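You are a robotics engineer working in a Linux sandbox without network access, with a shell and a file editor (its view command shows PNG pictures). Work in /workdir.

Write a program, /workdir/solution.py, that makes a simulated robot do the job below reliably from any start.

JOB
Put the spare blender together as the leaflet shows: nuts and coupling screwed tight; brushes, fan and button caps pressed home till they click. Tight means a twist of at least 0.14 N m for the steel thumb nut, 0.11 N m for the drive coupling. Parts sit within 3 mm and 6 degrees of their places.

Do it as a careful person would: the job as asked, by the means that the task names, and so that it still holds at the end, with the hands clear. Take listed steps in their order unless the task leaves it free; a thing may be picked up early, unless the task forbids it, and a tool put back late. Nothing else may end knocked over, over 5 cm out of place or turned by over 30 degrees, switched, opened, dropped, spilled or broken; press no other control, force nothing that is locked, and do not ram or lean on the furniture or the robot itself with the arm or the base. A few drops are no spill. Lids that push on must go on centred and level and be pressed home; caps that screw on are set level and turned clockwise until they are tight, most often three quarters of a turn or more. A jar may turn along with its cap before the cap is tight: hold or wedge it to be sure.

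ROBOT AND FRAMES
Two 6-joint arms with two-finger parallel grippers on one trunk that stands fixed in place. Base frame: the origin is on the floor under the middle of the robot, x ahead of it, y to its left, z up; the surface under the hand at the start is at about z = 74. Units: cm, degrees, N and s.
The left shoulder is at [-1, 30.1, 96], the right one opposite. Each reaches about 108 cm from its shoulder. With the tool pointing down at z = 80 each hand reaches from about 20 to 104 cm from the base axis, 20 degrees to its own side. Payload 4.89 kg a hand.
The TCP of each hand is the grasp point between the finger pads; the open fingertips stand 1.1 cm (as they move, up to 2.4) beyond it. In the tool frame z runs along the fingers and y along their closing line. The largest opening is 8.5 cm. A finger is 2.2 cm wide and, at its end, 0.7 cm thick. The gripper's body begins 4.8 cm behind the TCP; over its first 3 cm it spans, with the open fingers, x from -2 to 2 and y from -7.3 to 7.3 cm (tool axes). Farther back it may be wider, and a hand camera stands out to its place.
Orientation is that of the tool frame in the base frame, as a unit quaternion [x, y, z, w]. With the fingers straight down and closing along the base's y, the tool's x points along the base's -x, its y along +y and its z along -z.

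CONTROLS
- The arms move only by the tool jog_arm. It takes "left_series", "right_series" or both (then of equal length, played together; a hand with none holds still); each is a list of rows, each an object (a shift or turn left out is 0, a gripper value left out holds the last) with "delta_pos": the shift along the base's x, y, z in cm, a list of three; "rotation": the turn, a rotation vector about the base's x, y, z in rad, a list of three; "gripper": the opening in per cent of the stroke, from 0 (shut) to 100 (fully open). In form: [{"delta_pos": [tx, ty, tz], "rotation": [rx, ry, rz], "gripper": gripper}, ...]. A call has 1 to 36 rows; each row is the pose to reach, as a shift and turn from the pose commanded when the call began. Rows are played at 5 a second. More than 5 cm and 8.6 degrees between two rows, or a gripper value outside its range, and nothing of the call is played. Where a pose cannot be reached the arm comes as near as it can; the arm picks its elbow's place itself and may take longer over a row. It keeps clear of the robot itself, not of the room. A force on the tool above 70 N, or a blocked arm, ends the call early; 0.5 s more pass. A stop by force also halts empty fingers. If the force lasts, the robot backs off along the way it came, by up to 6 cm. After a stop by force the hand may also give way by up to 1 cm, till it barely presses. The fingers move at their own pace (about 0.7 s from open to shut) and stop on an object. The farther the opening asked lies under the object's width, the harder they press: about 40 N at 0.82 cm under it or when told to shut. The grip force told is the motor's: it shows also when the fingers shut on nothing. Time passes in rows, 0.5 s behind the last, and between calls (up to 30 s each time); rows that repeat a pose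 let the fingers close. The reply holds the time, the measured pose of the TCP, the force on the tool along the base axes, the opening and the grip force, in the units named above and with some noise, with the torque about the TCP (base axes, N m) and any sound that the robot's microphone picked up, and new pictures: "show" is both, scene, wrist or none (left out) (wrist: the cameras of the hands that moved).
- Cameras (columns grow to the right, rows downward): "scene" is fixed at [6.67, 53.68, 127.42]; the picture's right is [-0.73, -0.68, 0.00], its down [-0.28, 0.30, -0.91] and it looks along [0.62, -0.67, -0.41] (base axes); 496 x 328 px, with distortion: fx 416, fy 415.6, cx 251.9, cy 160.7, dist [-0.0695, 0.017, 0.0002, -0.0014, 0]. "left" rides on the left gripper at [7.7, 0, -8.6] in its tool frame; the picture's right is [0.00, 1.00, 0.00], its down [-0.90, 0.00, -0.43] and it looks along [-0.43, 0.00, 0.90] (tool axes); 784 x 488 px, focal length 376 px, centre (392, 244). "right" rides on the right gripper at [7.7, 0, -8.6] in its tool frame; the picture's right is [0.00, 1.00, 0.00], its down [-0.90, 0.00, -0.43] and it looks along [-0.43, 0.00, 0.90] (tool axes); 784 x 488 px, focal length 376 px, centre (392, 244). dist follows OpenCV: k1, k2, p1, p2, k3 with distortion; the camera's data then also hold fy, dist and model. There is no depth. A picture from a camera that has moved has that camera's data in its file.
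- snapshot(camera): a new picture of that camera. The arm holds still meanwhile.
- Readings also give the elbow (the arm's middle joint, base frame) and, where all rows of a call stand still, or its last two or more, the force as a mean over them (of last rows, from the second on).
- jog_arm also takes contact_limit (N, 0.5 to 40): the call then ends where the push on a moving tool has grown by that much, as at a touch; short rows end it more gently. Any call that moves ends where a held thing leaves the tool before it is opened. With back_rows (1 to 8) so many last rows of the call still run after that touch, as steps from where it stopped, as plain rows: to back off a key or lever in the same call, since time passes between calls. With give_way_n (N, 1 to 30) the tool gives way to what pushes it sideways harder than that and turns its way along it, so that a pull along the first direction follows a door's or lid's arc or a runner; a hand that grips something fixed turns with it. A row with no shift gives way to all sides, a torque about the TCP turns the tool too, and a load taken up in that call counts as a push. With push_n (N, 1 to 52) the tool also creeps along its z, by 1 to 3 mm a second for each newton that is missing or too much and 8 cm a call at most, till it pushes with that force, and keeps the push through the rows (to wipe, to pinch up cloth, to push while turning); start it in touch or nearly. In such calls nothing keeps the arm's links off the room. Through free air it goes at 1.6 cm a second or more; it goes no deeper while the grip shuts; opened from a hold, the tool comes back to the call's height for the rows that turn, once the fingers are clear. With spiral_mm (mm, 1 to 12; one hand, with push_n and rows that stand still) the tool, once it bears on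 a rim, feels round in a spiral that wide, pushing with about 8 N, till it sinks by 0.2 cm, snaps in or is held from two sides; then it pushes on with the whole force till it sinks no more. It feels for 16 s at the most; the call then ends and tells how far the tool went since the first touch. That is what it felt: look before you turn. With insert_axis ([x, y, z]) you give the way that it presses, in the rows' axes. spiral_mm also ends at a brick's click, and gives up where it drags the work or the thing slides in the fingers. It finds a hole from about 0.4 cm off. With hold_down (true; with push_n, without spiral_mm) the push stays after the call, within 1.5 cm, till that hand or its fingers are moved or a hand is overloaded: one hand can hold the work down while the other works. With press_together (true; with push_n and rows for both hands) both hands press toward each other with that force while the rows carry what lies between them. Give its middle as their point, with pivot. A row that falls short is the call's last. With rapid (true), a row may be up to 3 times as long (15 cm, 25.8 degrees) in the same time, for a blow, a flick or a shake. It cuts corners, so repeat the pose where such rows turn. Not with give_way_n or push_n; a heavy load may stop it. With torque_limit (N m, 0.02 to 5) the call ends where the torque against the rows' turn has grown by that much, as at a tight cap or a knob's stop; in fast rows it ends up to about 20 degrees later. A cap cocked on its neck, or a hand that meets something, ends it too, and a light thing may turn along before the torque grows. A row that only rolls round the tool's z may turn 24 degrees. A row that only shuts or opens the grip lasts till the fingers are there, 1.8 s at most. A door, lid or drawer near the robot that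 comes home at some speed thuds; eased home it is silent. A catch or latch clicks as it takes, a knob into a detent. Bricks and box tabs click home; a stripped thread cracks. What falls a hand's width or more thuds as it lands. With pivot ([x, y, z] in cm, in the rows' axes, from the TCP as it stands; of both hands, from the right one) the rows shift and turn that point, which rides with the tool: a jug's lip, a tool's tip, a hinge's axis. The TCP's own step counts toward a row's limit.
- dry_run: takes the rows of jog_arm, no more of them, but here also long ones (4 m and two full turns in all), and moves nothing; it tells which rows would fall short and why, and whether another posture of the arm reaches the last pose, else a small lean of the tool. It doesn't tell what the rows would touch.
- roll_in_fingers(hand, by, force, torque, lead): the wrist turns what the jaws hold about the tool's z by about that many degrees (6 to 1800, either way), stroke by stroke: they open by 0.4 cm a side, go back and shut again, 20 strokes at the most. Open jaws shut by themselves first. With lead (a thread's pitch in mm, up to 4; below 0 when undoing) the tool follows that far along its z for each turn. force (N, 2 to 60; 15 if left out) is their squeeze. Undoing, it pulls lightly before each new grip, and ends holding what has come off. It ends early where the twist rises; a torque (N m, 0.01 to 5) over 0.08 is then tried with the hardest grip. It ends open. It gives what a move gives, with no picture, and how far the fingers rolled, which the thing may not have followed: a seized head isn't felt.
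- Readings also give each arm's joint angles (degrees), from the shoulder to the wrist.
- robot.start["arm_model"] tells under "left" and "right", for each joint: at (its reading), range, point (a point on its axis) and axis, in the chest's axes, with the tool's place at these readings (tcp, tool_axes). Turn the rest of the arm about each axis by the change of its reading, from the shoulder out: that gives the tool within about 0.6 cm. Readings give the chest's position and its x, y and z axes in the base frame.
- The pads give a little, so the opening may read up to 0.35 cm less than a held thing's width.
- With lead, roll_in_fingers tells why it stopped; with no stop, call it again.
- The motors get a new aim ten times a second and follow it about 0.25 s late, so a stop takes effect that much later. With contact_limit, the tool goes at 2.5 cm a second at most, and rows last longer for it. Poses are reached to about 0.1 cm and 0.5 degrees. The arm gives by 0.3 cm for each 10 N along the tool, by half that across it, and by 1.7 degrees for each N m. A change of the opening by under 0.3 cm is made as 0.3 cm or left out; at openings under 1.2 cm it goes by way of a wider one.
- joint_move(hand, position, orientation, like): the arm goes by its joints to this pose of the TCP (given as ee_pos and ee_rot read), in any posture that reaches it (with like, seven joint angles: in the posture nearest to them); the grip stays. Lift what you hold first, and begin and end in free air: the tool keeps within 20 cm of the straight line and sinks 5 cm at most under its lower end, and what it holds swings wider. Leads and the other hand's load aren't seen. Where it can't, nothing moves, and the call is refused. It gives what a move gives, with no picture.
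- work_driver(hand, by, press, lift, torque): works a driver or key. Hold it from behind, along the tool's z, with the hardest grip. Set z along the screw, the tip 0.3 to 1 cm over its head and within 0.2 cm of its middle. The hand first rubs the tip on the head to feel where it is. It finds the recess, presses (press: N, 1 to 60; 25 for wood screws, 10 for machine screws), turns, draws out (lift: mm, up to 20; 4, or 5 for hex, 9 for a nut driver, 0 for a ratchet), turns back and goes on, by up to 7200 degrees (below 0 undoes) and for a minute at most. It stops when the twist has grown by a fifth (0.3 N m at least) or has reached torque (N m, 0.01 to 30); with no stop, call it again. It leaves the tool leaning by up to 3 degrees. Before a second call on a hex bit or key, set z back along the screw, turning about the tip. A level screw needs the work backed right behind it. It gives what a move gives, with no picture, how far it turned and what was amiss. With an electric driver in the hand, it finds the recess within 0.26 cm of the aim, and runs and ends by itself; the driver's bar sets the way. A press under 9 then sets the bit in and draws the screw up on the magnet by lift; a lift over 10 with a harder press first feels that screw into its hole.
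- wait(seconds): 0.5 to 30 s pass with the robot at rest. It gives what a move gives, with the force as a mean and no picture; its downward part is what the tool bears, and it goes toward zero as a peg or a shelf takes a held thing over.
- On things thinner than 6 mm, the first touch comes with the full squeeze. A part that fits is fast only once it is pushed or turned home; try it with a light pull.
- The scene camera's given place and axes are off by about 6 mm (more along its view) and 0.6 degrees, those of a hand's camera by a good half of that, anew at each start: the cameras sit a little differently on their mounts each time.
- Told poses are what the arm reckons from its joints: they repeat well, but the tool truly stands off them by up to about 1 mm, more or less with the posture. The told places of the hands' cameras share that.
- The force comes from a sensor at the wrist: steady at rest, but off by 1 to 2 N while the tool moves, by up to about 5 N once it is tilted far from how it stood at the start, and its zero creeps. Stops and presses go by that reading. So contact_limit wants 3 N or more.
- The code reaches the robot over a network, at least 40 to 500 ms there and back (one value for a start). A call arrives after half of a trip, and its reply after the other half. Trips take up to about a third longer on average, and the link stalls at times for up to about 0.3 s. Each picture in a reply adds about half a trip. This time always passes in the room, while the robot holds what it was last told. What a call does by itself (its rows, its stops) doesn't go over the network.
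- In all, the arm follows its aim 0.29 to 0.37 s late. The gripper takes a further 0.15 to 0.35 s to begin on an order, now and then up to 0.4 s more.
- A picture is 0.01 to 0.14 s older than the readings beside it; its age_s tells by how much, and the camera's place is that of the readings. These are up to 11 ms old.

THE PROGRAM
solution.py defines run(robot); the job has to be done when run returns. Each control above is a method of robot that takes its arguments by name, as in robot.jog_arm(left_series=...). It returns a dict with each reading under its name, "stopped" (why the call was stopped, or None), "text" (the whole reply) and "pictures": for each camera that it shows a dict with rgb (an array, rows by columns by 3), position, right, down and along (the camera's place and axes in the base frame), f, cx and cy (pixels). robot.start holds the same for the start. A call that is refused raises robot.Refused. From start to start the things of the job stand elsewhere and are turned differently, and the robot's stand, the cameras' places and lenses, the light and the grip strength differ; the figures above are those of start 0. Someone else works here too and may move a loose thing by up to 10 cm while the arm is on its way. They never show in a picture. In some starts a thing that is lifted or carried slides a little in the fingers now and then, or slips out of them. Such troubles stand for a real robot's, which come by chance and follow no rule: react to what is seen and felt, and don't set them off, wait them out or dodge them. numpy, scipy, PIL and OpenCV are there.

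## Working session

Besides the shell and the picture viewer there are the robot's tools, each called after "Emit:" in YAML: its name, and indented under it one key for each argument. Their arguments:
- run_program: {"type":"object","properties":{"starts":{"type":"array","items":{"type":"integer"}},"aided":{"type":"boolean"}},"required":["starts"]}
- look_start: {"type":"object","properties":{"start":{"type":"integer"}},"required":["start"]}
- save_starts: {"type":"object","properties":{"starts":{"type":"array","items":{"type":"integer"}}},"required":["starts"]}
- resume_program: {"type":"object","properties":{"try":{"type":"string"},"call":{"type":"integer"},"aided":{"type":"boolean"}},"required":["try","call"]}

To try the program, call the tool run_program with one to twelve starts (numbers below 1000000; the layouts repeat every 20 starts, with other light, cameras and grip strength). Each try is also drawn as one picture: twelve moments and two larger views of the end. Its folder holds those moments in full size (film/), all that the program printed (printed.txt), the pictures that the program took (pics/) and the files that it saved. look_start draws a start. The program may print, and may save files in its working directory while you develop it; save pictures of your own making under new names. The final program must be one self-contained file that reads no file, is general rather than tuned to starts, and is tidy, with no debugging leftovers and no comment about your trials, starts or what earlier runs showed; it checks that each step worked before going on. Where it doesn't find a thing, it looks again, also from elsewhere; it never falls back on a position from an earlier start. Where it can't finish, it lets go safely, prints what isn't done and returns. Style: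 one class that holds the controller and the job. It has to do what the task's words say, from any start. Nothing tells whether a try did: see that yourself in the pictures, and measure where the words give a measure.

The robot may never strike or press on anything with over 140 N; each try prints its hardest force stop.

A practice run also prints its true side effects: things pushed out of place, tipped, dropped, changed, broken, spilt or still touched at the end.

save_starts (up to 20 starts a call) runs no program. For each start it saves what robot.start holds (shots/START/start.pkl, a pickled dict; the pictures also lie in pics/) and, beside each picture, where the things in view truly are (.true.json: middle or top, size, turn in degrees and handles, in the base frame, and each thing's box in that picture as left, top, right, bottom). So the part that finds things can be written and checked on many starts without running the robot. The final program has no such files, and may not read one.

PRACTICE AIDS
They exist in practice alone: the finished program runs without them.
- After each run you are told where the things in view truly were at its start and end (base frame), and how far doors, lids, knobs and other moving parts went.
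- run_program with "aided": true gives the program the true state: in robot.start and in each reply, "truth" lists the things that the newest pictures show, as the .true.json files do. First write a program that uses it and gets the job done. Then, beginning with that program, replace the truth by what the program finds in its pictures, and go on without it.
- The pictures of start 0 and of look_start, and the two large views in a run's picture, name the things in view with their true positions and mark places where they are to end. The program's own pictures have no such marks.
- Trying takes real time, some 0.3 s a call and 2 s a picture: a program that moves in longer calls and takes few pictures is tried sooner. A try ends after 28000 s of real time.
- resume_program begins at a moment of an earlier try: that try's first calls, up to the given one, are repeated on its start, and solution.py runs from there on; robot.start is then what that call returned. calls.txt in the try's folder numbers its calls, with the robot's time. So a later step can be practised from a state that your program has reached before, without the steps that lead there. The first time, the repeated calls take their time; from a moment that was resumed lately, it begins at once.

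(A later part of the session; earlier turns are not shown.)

```bash
cd /workdir; cat dev/move.py
```

```text
    # ---- moving ----

    def call(self, name, **arguments):
        try:
            reply = getattr(self.robot, name)(**arguments)
        except self.robot.Refused as refusal:
            raise RuntimeError(f'a move was refused: {refusal}')
        self.state.update(reply)
        heard = ' '.join(line for line in reply['text'].splitlines() if line.startswith('heard'))
        self.clicked |= 'snap' in heard or 'click' in heard
        return reply

    def tool(self, hand):
        pose = frame(self.state[hand + '_ee_pos'])
        pose[:3, :3] = Rotation.from_quat(self.state[hand + '_ee_rot']).as_matrix()
        return pose

    def width(self, hand):
        return self.state[hand + '_width']

    def look(self, hand):
        picture = self.call('snapshot', camera=hand)['pictures'][hand]
        view = self.view_of(picture, hand, self.tool(hand), self.width(hand))
        if self.load and self.load.hand == hand:
            view.held = [(SHAPES[self.load.thing.kind], self.tool(hand) @ self.load.hold)]
        return view

    def jog(self, hand, shifts, turns=None, opening=None, **options):
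        rows = [{'delta_pos': [float(value) for value in shift]} for shift in shifts]
        for row, turn in zip(rows, turns or ()):
            row['rotation'] = np.radians(turn).tolist()
        if opening is not None:
            rows[0]['gripper'] = float(np.clip(opening / 0.085, 0, 100))
        return self.call('jog_arm', **{hand + '_series': rows}, **options)

    def follow(self, hand, path, opening=None, **options):
        for first in range(0, len(path), 36):
            start, poses = self.tool(hand), path[first:first + 36]
            reply = self.jog(hand, [pose[:3, 3] - start[:3, 3] for pose in poses],
                             [turn_of(pose[:3, :3] @ start[:3, :3].T) for pose in poses], opening, **options)
            if reply['stopped']:
                raise RuntimeError(f'the {hand} hand was stopped on its way')
        if norm(self.tool(hand)[:3, 3] - path[-1][:3, 3]) > 1:
            raise RuntimeError(f'the {hand} hand fell short')

    def glide(self, hand, goal, opening=None, step=4.0, **options):
        self.follow(hand, route(hand, self.tool(hand), goal, step) + [goal], opening, **options)

    def nudge(self, hand, shift, step=1.0, **options):
        """A straight move from the commanded pose; tells why it was stopped, if it was."""
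        count = int(np.clip(np.ceil(norm(shift) / step), 1, 36))
        return self.jog(hand, np.outer(np.arange(1, count + 1) / count, shift), **options)['stopped']

    def settle(self, hand, goal):
        for gain in (0.7, 0.5, 0.5, 0.5, 0.5, 0.5):
            tool = self.tool(hand)
            shift, turn = goal[:3, 3] - tool[:3, 3], turn_of(goal[:3, :3] @ tool[:3, :3].T)
            if norm(shift[:2]) < 0.035 and abs(shift[2]) < 0.07 and norm(turn) < 0.4:
                break
            self.jog(hand, [gain * shift] * 2, [gain * turn] * 2)

    def grip(self, hand, opening):
        self.jog(hand, np.zeros((3, 3)), opening=opening)

    def gaps(self, hand, tool, width, skip=None, load=None):
        """The arm's posture and what room the hand has: to the wall, to the leaflet, then to the table and all else."""
        arm = posture(hand, tool)
        if not arm:
            return None, np.zeros(4)
        solids = hand_solids(width)
        outer = carry(tool, corners(solids).reshape(-1, 3))
        if load:
            outer = np.vstack([outer, carry(tool @ load.hold, skin(load.thing.kind))])
        x, y, z, radius = np.vstack([np.c_[outer, np.zeros(len(outer))], arm.balls + (0, 0, 0, 1)]).T
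        beside = np.abs(y - self.middle) - 22
        gaps = [(y - radius - self.wall).min(),
                (np.max([0.88 * (self.leaflet - x) + 0.47 * (z - TABLE), beside, z - TABLE - 27], axis=0) - radius).min(),
                (z - radius).min() - TABLE, max((np.maximum(self.border + 1 - y, z - TABLE - 8) - radius).min(), 0.3)]
        for thing in self.things:
            if thing is skip or thing.lost or norm(thing.pose[:2, 3] - tool[:2, 3]) > 36:
                continue
            points = carry(thing.pose, skin(thing.kind))
            local = carry(inverse(tool), points)
            near = (np.abs(local - (2.2, 0, -8)) < (10, 10, 13)).all(1)
            gaps.append(distance(solids, local[near]).min(initial=9))
            if tool[2, 2] > -0.9:
                gaps.append((norm(points[::3, None] - arm.balls[:, :3], axis=2) - arm.balls[:, 3]).min() - 0.5)
            if load:
                local, shape = carry(inverse(load.hold), local), SHAPES[load.thing.kind]
                middle, _, size = bounds(shape)
                gaps.append(distance(shape[shape[:, 8] == 0], local[norm(local - middle, axis=1) < size + 2]).min(initial=9))
        return arm, np.array(gaps)

    def strain(self, hand, tool, width, skip=None):
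        """How awkward a pose of the hand is; infinite where it is out of reach or touches anything."""
        if tool[2, 2] > -0.45 or not posture(hand, raised(tool, 9)):
            return np.inf
        if hand == 'left' and min(norm(carry(tool, [(0, 0, 0), (0, 0, -24)])[:, :2] - self.berth('right')[:2, 3], axis=1)) < 30:
            return np.inf
        arm, gaps = self.gaps(hand, tool, width, skip)
        if not arm or not 14 < arm.bend < 150 or abs(arm.skew) > 60 or abs(arm.roll) > 168 or gaps[0] < 0.5 or gaps.min() < 0.08:
            return np.inf
        return (10 * np.exp(-np.r_[gaps[1], gaps[3:]] / 0.4).sum() + 3 * np.exp(-gaps[0] / 3) + 2 * np.exp(-arm.bend / 25)
                + 0.4 * (arm.roll / 180) ** 4 + 4 * (1 + tool[2, 2]) + 3 * (hand == 'left'))

    def overpass(self, hand, stops, width):
        """A way over the stops that clears all below, with a load kept low; and how many of its poses can't be taken."""
        load = self.load if self.load and self.load.hand == hand else None

        def room(pose):
            return self.gaps(hand, pose, width, load and load.thing, load)

        path, heights = stops[:1] + [pose for pair in zip(stops, stops[1:]) for pose in route(hand, *pair, 3.2)], []
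        beside = min(1.3, *(room(pose)[1][1] - 0.1 for pose in (path[0], path[-1])))
        for pose in path:
            least = max(0, TABLE + 14 - pose[2, 3]) if not load and posture(hand, raised(pose, TABLE + 17 - pose[2, 3])) else 0
            for lift in np.arange(least, least + 25):
                gaps = room(raised(pose, lift))[1]
                if gaps[1] >= beside and gaps[2:].min() >= 1.3:
                    break
            heights.append(pose[2, 3] + lift)
        apart = np.abs(np.subtract.outer(np.arange(len(path)), np.arange(len(path))))
        heights = (np.array(heights) - 2.5 * (apart - 1).clip(0)).max(1)
        over = [raised(pose, height - pose[2, 3]) for pose, height in zip(path, heights)]
        return over, sum(not arm or arm.bend < 5 or gaps[0] < 0.3 for arm, gaps in map(room, over))

    def travel(self, hand, goal, opening=None):
        """Takes the hand to the goal; nearer to the robot and farther from the wall where the straight way won't do."""
        start, width = self.tool(hand), max(self.width(hand), opening or 0)
        way, faults = self.overpass(hand, [start, goal], width)
        for limit in (80, 72, 64, 56):
            if faults:
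                stops = [shifted(pose, (min(0, limit - pose[0, 3]), max(0, self.wall + 22 - pose[1, 3]), 0)) for pose in (start, goal)]
                way, faults = min((way, faults), self.overpass(hand, [start, *stops, goal], width), key=lambda pair: pair[1])
                self.log('NOTE via', limit, faults)
        self.follow(hand, between(start, way[0], 3.0) + way + between(way[-1], goal, 2.5) + [goal], opening)

    def berth(self, hand):
        return pointing((42, 45 if hand == 'left' else self.wall + 25, 108))

    def park(self, hand):
        if norm(self.tool(hand)[:3, 3] - self.berth(hand)[:3, 3]) > 2:
            self.travel(hand, self.berth(hand))

    # ---- planning ----

    @staticmethod
    def grasps(kind, pose, leans):
        """Ways to take a resting thing: the tool's pose and the width between the pads."""
        spec, (middle, across, _) = KINDS[kind], bounds(SHAPES[kind])
        height, found = 2 * middle[2], []
        if abs(pose[2, 2]) > 0.7:
            standing = pose if pose[2, 2] > 0 else pose @ frame((0, 0, height), (180, 0, 0))
            for (x, y, way), lean, offset in product(spec.holds, leans, spec.offsets):
                for yaw in range(0, 360, 12) if way is None else (way, way + 180):
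                    aside = frame((np.sign(lean) * (1.7 - across) if pose[2, 2] < 0 else offset, 0, 0))
                    found.append((standing @ frame((x, y, spec.low), (0, 0, yaw)) @ aside
                                  @ pinch((0, 0, 0), 0, lean, spec.width), spec.width))
        else:
            heading = np.degrees(np.arctan2(pose[1, 2], pose[0, 2]))
            for lean, half in product(leans, (0, 180)):
                neck = max(1.7, height - 0.43) if abs(lean) > 40 else max(height - 0.7, height / 2)
                found.append((pinch(carry(pose, (0, 0, neck)) - (0, 0, across - 0.13), heading + half, lean, spec.width), spec.width))
                if abs(lean) < 40:
                    found.append((pinch(carry(pose, middle) - (0, 0, across - 0.15), heading + half + 90, lean, height), height))
        return found

    def best_goal(self, hand, thing, hold, width, goals, cache=None):
        """Among poses for a held thing the one that suits the hand best, with its strain."""
        cache, best = {} if cache is None else cache, (np.inf, None)
        for goal in goals:
            tool = goal @ inverse(hold)
            key = hand, (np.round(tool, 1) + 0.0).tobytes()
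            if key not in cache:
                cache[key] = self.strain(hand, tool, max(width + 0.7, 1.4), thing)
            if cache[key] < best[0]:
                best = cache[key], goal
        return best

    def plan(self, thing, pose, goals, leans, hands):
        """The best way to take a thing from a pose to one of the goals; None if there is none."""
        picks = []
        for hand, (tool, width) in product(hands, self.grasps(thing.kind, pose, leans)):
            hold = inverse(tool) @ pose
            if (goals[0] @ inverse(hold))[2, 2] < -0.45:
                lever = norm(carry(hold, bounds(SHAPES[thing.kind])[0])[:2])
                barred = sum((tool[:3, 1] @ way) ** 4 for way in thing.barred)
                picks.append((self.strain(hand, tool, width + 1.4, thing) + 0.3 * lever + 5 * barred, hand, hold, width))
        best, cache = None, {}
        for strain, hand, hold, width in sorted(picks, key=lambda pick: pick[0]):
            if strain >= (best.strain if best else np.inf):
                break
            more, goal = self.best_goal(hand, thing, hold, width, goals, cache)
            if strain + more < (best.strain if best else np.inf):
                best = Record(strain=strain + more, hand=hand, thing=thing, hold=hold, width=width, goals=goals, goal=goal)
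        return best

    def resting_places(self, thing, tilt):
        """Sets of poses in which a thing can be set down within easy reach, the nearest first."""
        yaws = [spin(yaw) for yaw in range(0, 360, 180 if thing.kind == 'board' else 12)]
        if thing.kind in STANDS and not tilt:
            stand = self.find(STANDS[thing.kind])
            for y in (-2.4, 2.4) if thing.kind == 'brush' else (0,):
                hole = stand.pose @ frame((0, y, SHAPES[stand.kind][0, 6] - 0.7))
                if self.room_at(hole[None, :2, 3], thing, stand) > 1:
                    yield [hole @ yaw for yaw in yaws]
            return
        across = bounds(SHAPES[thing.kind])[1]
        spots = np.array(list(product(np.arange(max(self.front + across + 8, 38), self.leaflet - across - 3),
                                      np.arange(self.wall + 20, self.border - across - 3))))
        room = self.room_at(spots, thing) - across
        merit = np.minimum(room, 6) - 0.05 * norm(spots - thing.pose[:2, 3], axis=1) - 0.05 * np.abs(spots[:, 1] - self.middle)
        for _ in range(5 if tilt in KINDS[thing.kind].tilts else 0):
            spot = spots[merit.argmax()]
            for heading in range(0, 360, 45 if tilt == 90 else 360) if room[merit.argmax()] > 1.5 else ():
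                yield [frame((*spot, TABLE), (0, 0, heading)) @ stance(thing.kind, tilt) @ yaw for yaw in yaws]
            merit[norm(spots - spot, axis=1) < 8] = -np.inf

    def room_at(self, spots, *without):
        points = np.vstack([carry(thing.pose, skin(thing.kind))[:, :2] for thing in self.things
                            if not thing.lost and not any(thing is other for other in without)])
        return cKDTree(points).query(spots)[0]

    def next_move(self, thing, goals):
        """The move that takes a thing to one of the goals, or else to a place from which it can go on."""
        best = self.plan(thing, thing.pose, goals, (0,), ['right'])
        if best and best.strain < 6:
            return best
        stands = list(self.resting_places(thing, 0))
        for places in stands:
            for hand in HANDS:
                first = self.plan(thing, thing.pose, places, LEANS, [hand])
                then = first and self.plan(thing, first.goal, goals, (0,), ['right'])
                if then:
                    first.strain += then.strain + 4
                    if not best or first.strain < best.strain:
                        best = first
                    break
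            if best and best.strain < 14:
                break
        if best:
            return best
        useful = stands[:2]
        for tilt in (90, 180):
            onward, useful = useful[:6], []
            for places in self.resting_places(thing, tilt):
                if any(self.plan(thing, places[0], target, LEANS, ['right']) for target in onward):
                    useful.append(places)
                    first = self.plan(thing, thing.pose, places, LEANS, HANDS)
                    if first:
                        first.strain += tilt / 2
                        return first
        return None
```

```bash
cd /workdir; sed -n 1,250p dev/job.py
```

```text
    # ---- the survey ----

    def scan(self, hand, stops):
        views = []
        for x, y, lean in stops:
            pose = pointing((x, y, 101), 0, lean)
            arm = posture(hand, pose)
            if arm and 12 < arm.bend < 145:
                self.glide(hand, pose, 8.5)
                views.append(self.look(hand))
        return views

    def scan_table(self):
        """Views of the whole table by the left hand, then by the right one; each time from other places."""
        shift = (0, -6, 4)[self.scans % 3]
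        self.scans += 1
        rows, (left, centre, right) = np.array([33, 44, 57, 71, 82]) + shift, np.array([12, -12, -35]) + abs(shift)
        self.glide('right', pointing((50, -35, 104)))
        views = self.scan('left', [(x, left, 0) for x in rows] + [(80 + shift, left, -20)])
        self.glide('left', self.berth('left'))
        return views + self.scan('right', [(x, right, 0) for x in rows] + [(80 + shift, y, -20) for y in (right, centre)]
                                 + [(x, centre, 0) for x in rows[::-1]])

    def calibrate(self):
        """Measures on the plate how the right hand's camera sits on its mount."""
        body, views = [(SHAPES['plate'], np.eye(4))], []
        for yaw, lean in ((-80, 0), (0, -20), (0, 15), (80, 0), (80, -20)):
            pose = pointing(self.plate.pose[:3, 3] + (0, 0, 1.5), yaw, lean) @ frame((0, 0, -19))
            if np.isfinite(self.strain('right', pose, 8.5)):
                self.glide('right', pose)
                views.append(self.look('right'))
        pose = self.sweep(views[0], body, self.plate.pose, 1.5)
        found = self.fit(views, body, pose, (1, 1, 0.5, 0.05, 0.05, 5), spans=(12, 8, 6, 4, 3, 2, 1.5), calibrate=True)
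        self.log('calib', found.pose[:3, 3], turn_of(found.pose), found.change, found.match, len(views))
        self.plate.pose = found.pose

    def survey(self):
        for _ in range(3):
            views = self.scan_table()
            self.gauge_wood(views)
            if self.find_plate(views, self.chart(views, *AREA)):
                break
        else:
            raise RuntimeError('the base plate and the deck are not to be seen')
        self.plate.seat = True
        self.calibrate()
        found = self.fit([view for view in views if view.hand == 'left'], [(SHAPES['plate'], np.eye(4))], self.plate.pose,
                         [0.01] * 6, spans=(12, 8, 6, 4, 3, 2, 1.5), calibrate=True)
        self.log('left', found.change, found.match)
        self.find_parts(views, self.chart(views, *AREA))
        for thing in [thing for thing in self.things if thing.lost]:
            self.search(thing)

    def look_around(self, point):
        """Views from above of the table around a point."""
        hand = 'right' if posture('right', pointing((point[0] + 9, point[1] + 6, 100))) or point[1] < -5 else 'left'
        if hand == 'left':
            self.park('right')
        views = []
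        for x, y in ((-4, -7), (-4, 7), (6, 7), (6, -7)):
            place = np.array([point[0] + x, max(point[1] + y, self.wall + 22), 97])
            poses = [pointing(place - (back, 0, 0), 0, -2 * back) for back in (0, 6, 12)]
            pose = next((pose for pose in poses if np.isfinite(self.strain(hand, pose, 8.5))), None)
            if pose is not None:
                self.travel(hand, pose, 8.5)
                views.append(self.look(hand))
        self.park('left')
        return views

    def search(self, thing):
        """Finds a thing that was moved or has fallen: first near its last place, then on the whole table."""
        last, top = thing.pose[:2, 3], self.find('deck') if self.find('deck').seat else self.plate
        for wide in (False, True):
            if wide:
                self.travel('right', pointing((50, -35, 104)))
            views = self.scan_table() if wide else self.look_around(last)
            for host in (None, top, self.find('block')) if views else ():
                if host and (host.lost or bounds(SHAPES[thing.kind])[2] > 3 or norm(host.pose[:2, 3] - last) > 16 and not wide):
                    continue
                floor, middle = (host.pose[2, 3] + SHAPES[host.kind][0, 6], host.pose[:2, 3]) if host else (TABLE, last)
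                chart = self.chart(views, *(AREA if wide and not host else (middle - 17, middle + 17)), floor)
                allowed = self.may_lie(chart, host) if host or thing.sure or not wide else self.on_table(chart)
                for kind, place in self.decoys:
                    allowed &= (np.hypot(chart.x - place[0], chart.y - place[1]) > 1.5) | (kind != thing.kind)
                found = [self.recognise(self.best_views(views, thing.kind, seen.pose, self.bodies(), 3), thing.kind, seen, self.bodies())
                         for seen in self.seek(views, chart, thing.kind, KINDS[thing.kind].tilts, 1, allowed, host and host.kind)[:3]]
                self.log('search', thing.kind, wide, host and host.kind, [(round(f.score, 2), carry(f.pose, bounds(SHAPES[thing.kind])[0]), f.pose[2, 2].round()) for f in found])
                best = max(found, key=lambda seen: seen.score, default=None)
                if best and best.score > 0.45:
                    thing.pose, thing.lost, thing.sure, thing.fallen = best.pose, False, False, True
                    if thing.kind == 'board':
                        self.find_holder(views, best.pose)
                    return

    def search_assembly(self):
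        """Finds the plate with all that is on it after it was moved."""
        group = self.assembly()
        top = next(thing for kind in ('deck', 'housing', 'plate') for thing in group if thing.kind == kind)
        views, middle = self.look_around(top.pose[:2, 3]), top.pose[:2, 3]
        for thing in group:
            thing.lost = True
        found = self.seek(views, self.chart(views, middle - 22, middle + 22, top.pose[2, 3]), top.kind, [0], 1, True)
        self.log('search assembly', [(f.score, f.pose[:3, 3]) for f in found])
        if not found or found[0].score < 0.3:
            raise RuntimeError('the plate is not to be seen')
        change = found[0].pose @ spin(180 * (found[0].pose[:3, 0] @ top.pose[:3, 0] < 0)) @ inverse(top.pose)
        for thing in group:
            thing.pose, thing.lost = change @ thing.pose, False

    # ---- handling ----

    def side_view(self, hand, tool, width, point):
        """A second, higher pose of the tool from which the hand's camera sees a point from another side."""
        poses = [frame(point, (0, 0, yaw)) @ shifted(tool, -point) for yaw in (70, -70, 45, -45)]
        poses += [shifted(tool, spin(bearing)[:3, :3] @ np.cross(tool[:3, 1], (0, 0, -6))) for bearing in (135, 225, 90, 270)]
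        roll = posture(hand, tool).roll if posture(hand, tool) else 0
        for pose, lift in ((pose, lift) for lift in (3, 6) for pose in poses):
            arm, gaps = self.gaps(hand, raised(pose, lift), width, self.load and self.load.thing, self.load)
            if arm and arm.bend > 12 and abs(arm.roll) < 168 and abs(arm.roll - roll) < 100 and gaps.min() > 1.3:
                return raised(pose, lift)
        return raised(tool, 5)

    def sight(self, plan):
        """Measures a thing from two places over it; tells whether the plan still holds."""
        hand, thing, opening = plan.hand, plan.thing, plan.width + 1.4
        above, views, guesses = raised(thing.pose @ inverse(plan.hold), 5), [], [(thing.pose, 1.0)]
        for pose in (self.side_view(hand, above, opening, thing.pose[:3, 3]), above):
            self.travel(hand, pose, opening)
            views.insert(0, self.look(hand))
            seen = max((self.examine(views, thing.kind, *guess, self.bodies(thing), 0.15) for guess in guesses),
                       key=lambda seen: seen.match)
            guesses.append((seen.pose, 0))
            if thing.fallen and len(views) > 1:
                seen = self.recognise(views, thing.kind, seen, self.bodies(thing), 1.1)
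            self.log('seen', thing.kind, seen.pose[:3, 3], seen.pose[:3, 3] - thing.pose[:3, 3], seen.change[3:], 'match', seen.match, 'paint', seen.paint, 'spread', 10 * seen.spread[:3])
            self.show('seen', views[0], [(SHAPES[thing.kind], seen.pose)])
            if (seen.match < 0.4 or seen.paint < 0.15) if len(views) > 1 else (seen.count > 20 and seen.match < 0.2):
                thing.lost = True
                if not thing.sure:
                    self.decoys.append((thing.kind, thing.pose[:2, 3]))
                raise RuntimeError(f'the {thing.kind} is not where it was')
        shift, turn = seen.pose[:3, 3] - thing.pose[:3, 3], turn_of(inverse(thing.pose) @ seen.pose)
        thing.pose, thing.sure, thing.fallen = seen.pose, True, thing.fallen and seen.pose[2, 2] < 0.9
        return norm(shift) < 0.6 and norm(turn) < 5

    def take(self, plan):
        hand, thing = plan.hand, plan.thing
        tool = thing.pose @ inverse(plan.hold)
        self.glide(hand, raised(tool, 3), step=2.5)
        self.settle(hand, raised(tool, 3))
        if self.nudge(hand, (0, 0, -3), 0.5, contact_limit=8):
            self.nudge(hand, (0, 0, 4))
            thing.lost = True
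            thing.barred.append(tool[:3, 1])
            raise RuntimeError(f'the fingers met something over the {thing.kind}')
        self.settle(hand, tool)
        hold = inverse(self.tool(hand)) @ thing.pose
        hold[1, 3] = plan.hold[1, 3]
        unloaded = self.state[hand + '_wrist_force'][2]
        self.grip(hand, max(plan.width - KINDS[thing.kind].squeeze, 0))
        self.rep(hand, 'grip', tool)
        self.load = Record(hand=hand, thing=thing, hold=hold, width=plan.width, source=thing.pose, unloaded=unloaded)
        self.check_grip()
        view = self.look(hand)
        self.load.hold = self.measure_hold(view, False)
        self.load.looks = self.measure_hold(view, True)
        self.lift(2.5)

    def lift(self, height):
        """Draws the held thing up; lets it go where it was if more than its own weight comes along."""
        load, start = self.load, self.tool(self.load.hand)
        self.nudge(load.hand, (0, 0, height), 0.5)
        self.rep(load.hand, 'lifted', start)
        self.check_grip()
        weight = min(load.unloaded, 0) - self.state[load.hand + '_wrist_force'][2]
        if weight > (9 if load.thing.kind in BULKY else 3.8):
            self.sink(start @ load.hold, 0)
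            self.release()
            raise RuntimeError(f'the {load.thing.kind} is stuck')

    def gripping(self):
        hand = self.load.hand
        return self.state[hand + '_grip_force'] > 4 and abs(self.width(hand) - self.load.width) < 0.5

    def check_grip(self):
        if not self.gripping():
            self.rep(self.load.hand, 'LOST')
            raise RuntimeError(f'the {self.load.thing.kind} is not in the fingers')

    def measure_hold(self, view, sliding):
        """How the thing sits in the fingers, where it still rests or where it may have slid down."""
        tool, solids = self.tool(self.load.hand), SHAPES[self.load.thing.kind]
        view = Record(**{**vars(view), 'held': []})
        grip = tool @ frame((0, 0, 1.8))
        body = [(solids, inverse(grip) @ tool @ self.load.hold)]
        if self.load.thing.kind not in BULKY:
            doubt = (0.005, 0.01, 0.5, 0.1, 0.1, 0.1) if sliding else (0.06, 0.05, 0.01, 0.1, 0.1, 0.1)
        else:
            doubt = (0.3, 0.05, 0.5, 1, 4, 2) if sliding else (0.06, 0.1, 0.02, 1, 0.3, 2)
        axes = np.c_[np.cross(tool[:3, 1], (0, 0, 1)), tool[:3, 1], (0, 0, 1)]
        fits = [self.fit([view], body, raised(grip, -slide), doubt, self.bodies(self.load.thing), (5, 4, 3, 2, 1.5), axes)
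                for slide in ((0, 0.25, 0.5, 0.75) if sliding else (0,))]
        found = max(fits, key=lambda seen: seen.match + 0.2 * (seen.pose[2, 3] - grip[2, 3]))
        change = inverse(grip) @ found.pose
        self.log('held', sliding, self.load.thing.kind, change[:3, 3], turn_of(change), 'match', np.array([f.match for f in fits]), found.count)
        self.show('held%d' % sliding, view, [(solids, found.pose @ body[0][1])])
        return inverse(tool) @ found.pose @ body[0][1]

    def check_hold(self, view):
        """Takes into account how the thing has slid in the fingers since it was gripped."""
        self.check_grip()
        looks = self.measure_hold(view, True)
        slide = looks @ inverse(self.load.looks)
        if self.load.thing.kind in BULKY or norm(slide[:3, 3]) > 0.15:
            self.log('SLID' if norm(carry(slide, (0, 0, 1.8)) - (0, 0, 1.8)) > 0.15 or norm(turn_of(slide)) > 0.7 else 'slid', carry(slide, (0, 0, 1.8)) - (0, 0, 1.8), turn_of(slide))
            self.load.hold, self.load.looks = slide @ self.load.hold, looks

    def assembly(self):
        return [thing for thing in self.things if thing.seat]

    def locate(self, views, host):
        """Finds the host in the views, with all that is put together on the plate if it belongs there."""
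        group = self.assembly() if host.seat else [host]
        screens = [(SHAPES[thing.kind], thing.pose) for thing in self.things
                   if not thing.lost and not any(thing is other for other in group + [self.load and self.load.thing])]
        bodies = [(SHAPES[thing.kind], inverse(host.pose) @ thing.pose) for thing in group]
        found = self.fit(views, bodies, self.sweep(views[0], bodies, host.pose, 0.6, screens=screens), (0.5, 0.5, 0.15, 0.1, 0.1, 3), screens)
        if found.match < 0.35:
            host.lost = True
            raise RuntimeError(f'the {host.kind} is not where it was')
        self.log('group', found.pose[:3, 3] - host.pose[:3, 3], turn_of(found.pose), 'match', found.match, found.count)
        for thing, (_, offset) in zip(group, bodies):
            thing.pose = found.pose @ offset
        screens += [(SHAPES[thing.kind], thing.pose) for thing in group if thing is not host]
        found = self.fit(views, [(SHAPES[host.kind], np.eye(4))], host.pose, (0.15, 0.15, 0.05, 0.3, 0.3, 3), screens, (7, 5, 4, 3, 2, 1.5))
        self.log('host', host.kind, found.change, 'match', found.match, found.count, 'spread', 10 * found.spread[:3])
        host.pose = found.pose
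        self.show('host', views[0], [(SHAPES[thing.kind], thing.pose) for thing in group])

    def aim(self, plan, host, entry, guide=None):
        """Carries the thing over its place and measures where that is."""
        hand, offset = plan.hand, inverse(host.pose) @ plan.goal
        above, views = raised(plan.goal @ inverse(self.load.hold), entry + (7 if plan.thing.kind == 'fan' else 3)), []
        for pose in ([self.side_view(hand, above, plan.width, plan.goal[:3, 3])] if guide else []) + [above]:
            self.travel(hand, pose)
            self.check_grip()
            views.insert(0, self.look(hand))
        self.check_hold(views[0])
        self.locate(views, host)
```

```bash
cd /workdir; sed -n 251,480p dev/job.py; cat dev/devtail.py dev/x1.py dev/x6.py dev/off.py; cat /tmp/c.py
```

```text
        goal = host.pose @ offset
        if guide:
            body, tip = [(SHAPES[guide], np.eye(4))], raised(goal, entry)
            found = self.fit(views, body, self.sweep(views[0], body, tip, 0.3), (0.3, 0.3, 0.1, 0.1, 0.1, 0.1))
            self.log('tip', found.pose[:3, 3] - tip[:3, 3], 'match', found.match, found.count)
            self.show('tip', views[0], [(SHAPES[guide], found.pose)])
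            if found.match > 0.35:
                goal[:2, 3] = found.pose[:2, 3]
        return goal

    def release(self):
        load = self.load
        load.thing.pose = self.tool(load.hand) @ load.hold
        self.load = None
        self.grip(load.hand, max(load.width + 0.7, 1.4))
        self.nudge(load.hand, (0, 0, 3))

    def height(self, goal):
        """How far the held thing is above the goal."""
        self.check_grip()
        return (self.tool(self.load.hand) @ self.load.hold)[2, 3] - goal[2, 3]

    def sink(self, goal, beyond):
        """Goes down to a little beyond the goal, again after each touch that gives."""
        before, left = np.inf, self.height(goal)
        while before - left > 0.1 and left > 0.1:
            stopped = self.nudge(self.load.hand, (0, 0, -left - beyond), max(0.2, left / 24), contact_limit=8)
            self.rep(self.load.hand, 'down', goal @ inverse(self.load.hold))
            before, left = left, self.height(goal)
            if not stopped:
                break

    def lower(self, goal, entry, beyond):
        above = raised(goal @ inverse(self.load.hold), entry + 0.5)
        self.glide(self.load.hand, above, step=1.5)
        self.settle(self.load.hand, above)
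        self.sink(goal, beyond)

    def feel(self, step, goal):
        """Finds the way in for a part that has stayed on a rim: by a push, or else in a spiral."""
        for options in ({'push_n': 16 if step.kind == 'seal' else 8}, {'push_n': 8, 'spiral_mm': 4, 'insert_axis': [0, 0, -1]}):
            if self.height(goal) > step.entry - step.short - 0.3:
                self.jog('right', np.zeros((3, 3)), **options)
                self.rep('right', 'spiral' if len(options) > 1 else 'push 0', goal @ inverse(self.load.hold))

    def press(self, forces, goal):
        """Pushes harder and harder, till something clicks."""
        for force in forces:
            self.jog('right', np.zeros((4, 3)), push_n=force)
            self.rep('right', 'push %d' % force, goal)
            if self.clicked:
                break
        self.nudge('right', (0, 0, 0.033 * force))

    def tamp(self, step, goal):
        """Presses a part home with the fingertips on its top, where it can't slide in them."""
        self.grip('right', 1.2 if step.guide else 0)
        self.nudge('right', (0, 0, -2.6), 0.25, contact_limit=5)
        self.press((16, 26, 36, 46, 52) if step.click else (16, 32, 46), raised(goal, SHAPES[step.kind][:, 6].max() + 2.43))
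        self.nudge('right', (0, 0, 3))

    def screw(self, step):
        """Rolls a part down its thread till the twist comes at once; undoes it if that comes too soon or never."""
        hand, rolled, start = self.load.hand, 0, self.tool(self.load.hand)
        self.jog(hand, np.zeros((4, 3)), push_n=8)
        for _ in range(5):
            reply = self.call('roll_in_fingers', hand=hand, by=1440, force=15, torque=1.35 * step.twist, lead=1.0)
            self.rep(hand, 'roll', start)
            rolled, tight = rolled + reply['fingers rolled'], 'torque' in (reply['stopped'] or '')
            if reply['stopped'] and (not tight or reply['fingers rolled'] < 45):
                break
        if tight and rolled > 720:
            return True
        self.call('roll_in_fingers', hand=hand, by=-min(rolled + 360, 1800), force=30, lead=-1.0)
        self.rep(hand, 'undone', start)
        self.grip(hand, self.load.width - KINDS[step.kind].squeeze)
        return False

    def find(self, kind):
        return next(thing for thing in self.things if thing.kind == kind)

    def set_down(self, plan):
        hand, thing = plan.hand, plan.thing
        if thing.kind in STANDS and plan.goal[2, 2] > 0.9:
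            goal = self.aim(plan, self.find(STANDS[thing.kind]), 0.6)
            self.lower(goal, 0.6, 0)
            self.release()
            thing.pose = raised(goal, -0.85) if thing.kind == 'brush' else raised(goal, -0.8) @ stance('board', 0)
        else:
            self.travel(hand, raised(plan.goal @ inverse(self.load.hold), 1.2))
            self.sink(plan.goal, 0.3)
            self.release()
            thing.pose = plan.goal

    def fetch(self, step):
        """Takes a part for the step in the right hand, by way of a resting place if need be."""
        for _ in range(8):
            if any(thing.lost for thing in self.assembly()):
                self.search_assembly()
            for thing in [thing for thing in self.things if thing.lost and thing.kind in (step.kind, STANDS.get(step.kind))]:
                self.search(thing)
                if thing.lost:
                    raise RuntimeError(f'the {thing.kind} is not to be seen')
            seat = raised(self.find(step.host).pose @ step.seat, step.short)
            goals = [seat @ spin(yaw) for yaw in range(0, 360, KINDS[step.kind].period or 12)]
            things = [thing for thing in self.things if thing.kind == step.kind and not thing.seat]
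            plan = min(filter(None, (self.next_move(thing, goals) for thing in things)), key=lambda plan: plan.strain, default=None)
            if not plan:
                raise RuntimeError(f'no hand can get at the {step.kind}')
            self.log('plan', step.kind, plan.hand, plan.strain, 'direct' if plan.goals is goals else 'relay', plan.goal[:3, 3],
                     'tool z', (plan.thing.pose @ inverse(plan.hold))[:3, 2], 'x', (plan.goal @ inverse(plan.hold))[:3, 0])
            self.park('right' if plan.hand == 'left' else 'left')
            if self.sight(plan):
                self.take(plan)
                if plan.goals is goals:
                    return plan
                self.set_down(plan)
        raise RuntimeError(f'the {step.kind} does not stay where it is put')

    def confirm(self, thing, seat, fast):
        """Looks from two sides whether a part that was let go sits in its place."""
        above = raised(self.tool('right'), 2)
        self.glide('right', above)
        views = [self.look('right')]
        self.travel('right', self.side_view('right', above, self.width('right'), seat[:3, 3]))
        views.append(self.look('right'))
        body, turn = [(SHAPES[thing.kind], frame(turn=turn_of(stance(thing.kind, 0))))], 2 if KINDS[thing.kind].period else 0.01
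        fits = [self.fit(views, body, raised(seat, lift), (0.15, 0.15, 0.4, 1, 1, turn), self.bodies(thing), (6, 4, 3, 2, 1.5))
                for lift in (0, 0.4, 0.8)]
        seen = max(fits, key=lambda seen: seen.match)
        self.log('placed', thing.kind, seen.pose[:3, 3] - seat[:3, 3], seen.change[3:], 'match', np.array([f.match for f in fits]), seen.count,
                 'paint', self.paint_match(views, SHAPES[thing.kind], seen.pose, self.bodies(thing)))
        self.show('placed', views[0], [(SHAPES[thing.kind], seen.pose)])
        self.show('placed2', views[1], [(SHAPES[thing.kind], seen.pose)])
        if not fast and seen.match < 0.35:
            thing.pose, thing.lost = seat, True
            raise RuntimeError(f'the {thing.kind} is not in its place')
        if not fast and seen.pose[2, 3] - seat[2, 3] > 0.45:
            thing.pose = seen.pose
            raise RuntimeError(f'the {thing.kind} sits too high')
        thing.pose = seat

    def enter(self, step, goal):
        """Takes the held part down onto or into its guide; tells whether it got there."""
        entry = step.entry - step.short
        self.lower(goal, entry, 0 if step.short else 0.3)
        self.feel(step, goal)
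        if not step.short and not step.twist:
            self.press((8, 16) if step.tight or self.height(goal) > 0.15 else (8,), goal @ inverse(self.load.hold))
        return self.height(goal) < (0.5 if step.kind in BULKY else entry - 0.27)

    def insert(self, step, plan):
        thing, self.clicked = plan.thing, False
        for _ in range(2):
            goal = plan.goal = self.aim(plan, self.find(step.host), step.entry - step.short, step.guide)
            self.keep(goal=goal)
            if self.enter(step, goal) and (not step.twist or self.screw(step)):
                break
            self.log('NOT HOME')
            self.lift(step.entry + 1 - self.height(goal))
        else:
            raise RuntimeError(f'the {step.kind} does not go in')
        self.release()
        if step.tight and not self.clicked:
            self.tamp(step, goal)
        self.confirm(thing, raised(goal, -step.short), self.clicked or step.twist)
        if step.click and not self.clicked:
            raise RuntimeError(f'the {step.kind} has not clicked')
        thing.seat = True

    def recover(self):
        """Empties the hand after a mishap."""
        load = self.load
        if load:
            load.thing.fallen = True
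        if load and self.gripping():
            for places in (places for tilt in (0, 90) for places in self.resting_places(load.thing, tilt)):
                goal = self.best_goal(load.hand, load.thing, load.hold, load.width, places)[1]
                if goal is not None:
                    return self.set_down(Record(hand=load.hand, thing=load.thing, goal=goal))
            self.set_down(Record(hand=load.hand, thing=load.thing, goal=load.source))
        elif load:
            thing, place, self.load = load.thing, self.tool(load.hand) @ load.hold, None
            thing.lost = norm((place - load.source)[:2, 3]) > 3
            thing.pose = place if thing.lost else load.source
            self.nudge(load.hand, (0, 0, 4))

    def complete(self, step):
        for attempt in range(8):
            try:
                self.recover()
                return self.insert(step, self.fetch(step))
            except RuntimeError as trouble:
                self.log('!!!!', trouble)
        raise RuntimeError(f'the {step.kind} could not be put in')

    def withdraw(self):
        """Sets down what is still held and takes the hands away from the work."""
        for action in (self.recover, self.let_go, lambda: self.park('right'), lambda: self.park('left')):
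            try:
                action()
            except RuntimeError as trouble:
                print(f'While withdrawing: {trouble}.')

    def let_go(self):
        if self.load:
            self.nudge(self.load.hand, (0, 0, -18), contact_limit=8)
            self.release()

    def run(self):
        done = 0
        try:
            self.survey()
            for step in STEPS:
                self.complete(step)
                done += 1
            print('The blender is put together.')
        except RuntimeError as trouble:
            print(f'Not finished: {trouble}. Still to be put in: {", ".join(step.kind for step in STEPS[done:])}.')
        if self.wall is not None:
            self.withdraw()


import pickle, time, os, traceback
np.set_printoptions(precision=2, suppress=True, linewidth=250)
LOG=open('log.txt','w',buffering=1)
def say(*a): print(*a,file=LOG)
class Dev(Job):
    scans=0; n=0; k=0; truth=None
    def call(s,name,**a):
        r=super().call(name,**a); s.n+=1
        if r.get('truth'): s.truth=r['truth']
        extra=[l for l in r['text'].split('\n') if l and not l.startswith(('time:','left_','right_','chest','taken','stops so far','left joints','right joints','truth'))]
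        if extra or r['stopped']: say('   #%d'%s.n,name,' | '.join(extra)[:330].replace('the force on the tool changed by as much as was asked; the commanded pose now lies on the row\'s line, as far along as the tool got','touch').replace('; the commanded pose is now the measured one','').replace(' (right hand)',''))
        return r
    def log(s,*a):
        say(*[('%.2f'%x if isinstance(x,(float,np.floating)) else x) for x in a], *(['#%d t %.0f'%(s.n,s.state['time'])] if a[0] in ('!!!!','plan','SLID') else []))
        if a[0] in ('placed','search') and s.truth:
            word={'board':'circuit','mount':'rubber mount'}.get(a[1],a[1])
            say('   TRUTH',[(t['centre'],t.get('tilt',0),t['yaw']) for t in s.truth if word in t['name'] and 'stand' not in t['name']])
    def note(s,kind,found): say('  ',kind,[('%.2f'%f.score,tuple(f.pose[:2,3].round(1).tolist())) for f in found[:KINDS[kind].count+1]])
    def show(s,name,view,bodies,zoom=2):
        im=cv2.resize((view.mixed@UNMIX)[:,:,::-1].clip(0,255).astype('u1'),None,fx=zoom,fy=zoom,interpolation=cv2.INTER_CUBIC)
        if bodies:
            p,w=s.contour(view,bodies)
            for u in np.round((s.project(view,p)+.5)*zoom-.5).astype(int): cv2.circle(im,(int(u[0]),int(u[1])),1,(0,255,0),-1)
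        cv2.imwrite('%03d_%s.jpg'%(s.n,name),im,[1,80])
    def look(s,hand):
        v=super().look(hand)
        pickle.dump(dict(hand=hand,tool=s.tool(hand),width=s.width(hand),told=v.told,held=v.held,truth=s.truth),open('v_%03d.pkl'%s.n,'wb'))
        return v
    def F(s,h='right'): return np.array(s.state[h+'_wrist_force'])
    def rep(s,h,tag,ref=None):
        p=s.tool(h)[:3,3]-(0 if ref is None else ref[:3,3])
        say('  ',tag,'#%d'%s.n,'p',p,'F',s.F(h),'T',s.state[h+'_torque'],'w',s.width(h),'g',s.state[h+'_grip_force'])
    def keep(s,**more):
        d={k:v for k,v in s.__dict__.items() if k not in('robot','state')}; d.update(more)
        pickle.dump(d,open('ck_%d.pkl'%s.n,'wb')); say('== checkpoint',s.n,'t',s.state['time'],'cpu %.0f'%time.process_time())
    def complete(s,step):
        s.k=[x is step for x in STEPS].index(True); s.keep(); say('#### step',s.k,step.kind); return super().complete(step)
    def search(s,thing):
        s.keep(); return super().search(thing)
    def back(s,path):
        import glob
        s.__dict__.update(pickle.load(open(glob.glob('/workdir/runs/'+path)[0],'rb')))
        for t in s.things: t.fallen=getattr(t,'fallen',False); t.barred=getattr(t,'barred',[])
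def upto(j,n):
    try:
        while j.k<n:
            j.complete(STEPS[j.k]); j.k+=1
        j.park('right'); print('done')
    except Exception as e:
        say(traceback.format_exc()); print('FAILED at',j.k,repr(e))
def run(robot):
    j=Dev(robot)
    try: j.run()
    except Exception as e: say(traceback.format_exc()); print('CRASH',repr(e))
def run(robot):
    j=Dev(robot); j.survey(); j.keep()
    S=int(os.getcwd().split('start')[-1]); rng=np.random.default_rng(S)
    for kind in rng.permutation(['mount','brush','fan','capacitor','nut','seal','coupling','green','red']):
        kind=str(kind); st=step(kind,'plate',(2.2,0,6),1); say('#### step 0',kind); j.keep()
        try:
            plan=j.fetch(st); t=plan.thing
            start=j.tool('right'); j.travel('right',raised(start,rng.choice([0,3,7])))
            start=j.tool('right'); way=j.plate.pose[:3,3]-start[:3,3]; way[2]=0; way*=min(6,max(norm(way)-17,1))/norm(way)
            path,_=j.overpass('right',[start,shifted(start,way)],plan.width+1)
            j.follow('right',between(start,path[0],2)+path[:1]*2)
            j.jog('right',[0*way,0*way,way*.33,way*.66,way],opening=plan.width+1)
            j.grip('right',max(plan.width-1,0))
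            say('NOTE dropped',kind,'from',(j.tool('right')@j.load.hold)[:3,3])
            for attempt in range(5):
                try:
                    j.recover(); plan=j.fetch(st); break
                except RuntimeError as e: j.log('!!!!',e)
            else: raise RuntimeError('gave up')
            say('NOTE OK',kind,'same' if plan.thing is t else 'other',plan.thing.pose[:3,3]); j.look('right')
            word={'mount':'rubber mount'}.get(kind,kind)
            say('NOTE TRUTH held',[(x['centre'],x.get('tilt',0)) for x in j.truth if word in x['name']],'est',carry(j.tool('right')@j.load.hold,bounds(SHAPES[kind])[0]))
            j.recover()
        except Exception as e:
            say('NOTE FAIL',kind,repr(e)); say(traceback.format_exc()); j.keep()
            j.things=[x for x in j.things if not x.lost]
            try: j.recover()
            except Exception: j.load=None
    j.withdraw()
import pickle,sys,time,os
open('/tmp/all_%d.py'%os.getpid(),'w').write(''.join(open('/workdir/dev/'+f).read() for f in open('/workdir/dev/ORDER').read().split()))
exec(compile(open('/tmp/all_%d.py'%os.getpid()).read(),'/tmp/all_%d.py'%os.getpid(),'exec'))
np.set_printoptions(precision=2, suppress=True, linewidth=200)
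def load(s,J=None):
    j=(J or Job)(Record(start={})); vs=[]; truth={}
    for d in pickle.load(open(f'/workdir/data/sv_{s}.pkl','rb')):
        p=dict(d['pic']); p['rgb']=cv2.imdecode(p['rgb'],1)
        vs.append(j.view_of(p,d['hand'],d['tool'],d['width']))
        for t in d['truth'] or []:
            truth[(t['name'],round(t['centre'][0]),round(t['centre'][1]))]=t
    for h in HANDS:
        sh=shade_of(np.vstack([v.mixed[::4,::4][v.clear[::4,::4]>0] for v in vs if v.hand==h]))
        j.wood[h]=np.median(sh[(sh[:,2]>0.2)&(sh[:,1]>0.08)],0)
    return j,vs,list(truth.values())
def save(name,rgb): cv2.imwrite('/workdir/view/'+name,np.ascontiguousarray(rgb[:,:,::-1].clip(0,255).astype('u1')))
NAMES={'rubber mount':'mount','blender motor':'motor','circuit board':'board','capacitor':'capacitor','blender housing':'housing','blender deck':'deck','shaft seal':'seal','carbon brush':'brush','cooling fan':'fan','steel thumb nut':'nut','drive coupling':'coupling',**{c+' button cap':c for c in BUTTONS}}
exec(open('/workdir/dev/pfit.py').read())
I4=np.eye(4)
def old(j,name):
    d=pickle.load(open(f'/workdir/runs/005_start2/{name}.pkl','rb')); p=d['pic']
    cam=frame(p['position']); cam[:3,:3]=np.c_[p['right'],p['down'],p['along']]
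    m=frame((7.7,0,-8.6)); m[:3,:3]=np.c_[[0,1,0],[-.9,0,-.43],[-.43,0,.9]]
    return j.view_of(p,'right',cam@inverse(m),8.5)
import json,glob
MOUNT=frame((7.7,0,-8.6)); MOUNT[:3,:3]=Rotation.from_matrix(np.c_[[0,1,0],[-.902,0,-.432],[-.432,0,.902]]).as_matrix()
def ck(path):
    j=Job(Record(start={})); j.__dict__.update(pickle.load(open(glob.glob('/workdir/runs/'+path)[0],'rb'))); return j
def pics(run): return sorted(glob.glob(f'/workdir/runs/{run}_*/pics/*_right.png'),key=lambda f:int(f.split('/')[-1].split('_')[0]))
def pic(j,f,width=3):
    p=json.load(open(f[:-3]+'json')); p['rgb']=cv2.imread(f)[:,:,::-1]
    cam=frame(p['position']); cam[:3,:3]=np.c_[p['right'],p['down'],p['along']]
    return j.view_of(p,'right',cam@inverse(MOUNT),width)
def ck(path):
    j=Job(Record(start={})); j.__dict__.update(pickle.load(open(glob.glob('/workdir/runs/'+path)[0],'rb'))); return j
def vw(j,run,n):
    """view taken by call n of a run folder"""
    d=glob.glob('/workdir/runs/'+run)[0]; ns=sorted(int(f.split('_')[-1][:-4]) for f in glob.glob(d+'/v_*.pkl'))
    fs=sorted([f for f in glob.glob(d+'/pics/*.png') if not f.split('/')[-1].startswith('000')],key=lambda f:int(f.split('/')[-1].split('_')[0]))
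    f=fs[ns.index(n)-len(ns)]; i=pickle.load(open(d+'/v_%03d.pkl'%n,'rb'))
    p=json.load(open(f[:-3]+'json')); p['rgb']=cv2.imread(f)[:,:,::-1]
    v=j.view_of(p,i['hand'],i['tool'],i['width']); assert norm(v.told-i['told'])<.05; v.held=i['held']; v.tool=i['tool']; v.truth=i['truth']; return v

_ck=ck
def ck(path):
    j=_ck(path)
    for t in j.things: t.barred=getattr(t,'barred',[]); t.fallen=getattr(t,'fallen',False)
    return j
exec(open('/workdir/dev/off.py').read())
Job.log=lambda s,*a: print(*a)
for run,c in (('023_start40',380),('023_start58',459)):
    j=ck(run+'/ck_%d.pkl'%c); d='/workdir/runs/'+run; t0=time.time()
    ns=sorted(int(f.split('_')[-1][:-4]) for f in glob.glob(d+'/v_*.pkl')); vs=[vw(j,run,n) for n in [n for n in ns if n>c][:4]]
    j.look_around=lambda p: vs; j.travel=None
    t=j.find('board'); j.search(t); print(t.pose.round(2),time.time()-t0)
    goals=[j.plate.pose@STEPS[9].seat]
    for k in range(5):
        t0=time.time(); p=j.next_move(t,goals)
        if not p: print('none',time.time()-t0); break
        print(p.hand,round(p.strain,1),p.width,'goal',p.goal[:3,3],p.goal[:3,2],p.goal[:3,0],'tool',(t.pose@inverse(p.hold))[:3,2],(p.goal@inverse(p.hold))[:3,2],'%.1f'%(time.time()-t0))
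        if p.goals is goals: break
        t.pose=raised(p.goal,-.6)@stance('board',0) if p.goal[2,2]>.9 else p.goal
    t.pose=j.find('holder').pose@frame((0,0,5.7),(180,0,0)); print('inverted')
    for k in range(5):
        t0=time.time(); p=j.next_move(t,goals)
        if not p: print('none',time.time()-t0); break
        print(p.hand,round(p.strain,1),p.width,'goal',p.goal[:3,3],p.goal[:3,2],p.goal[:3,0],'tool',(t.pose@inverse(p.hold))[:3,2],(p.goal@inverse(p.hold))[:3,2],'%.1f'%(time.time()-t0))
        if p.goals is goals: break
        t.pose=raised(p.goal,-.6)@stance('board',0) if p.goal[2,2]>.9 else p.goal
```

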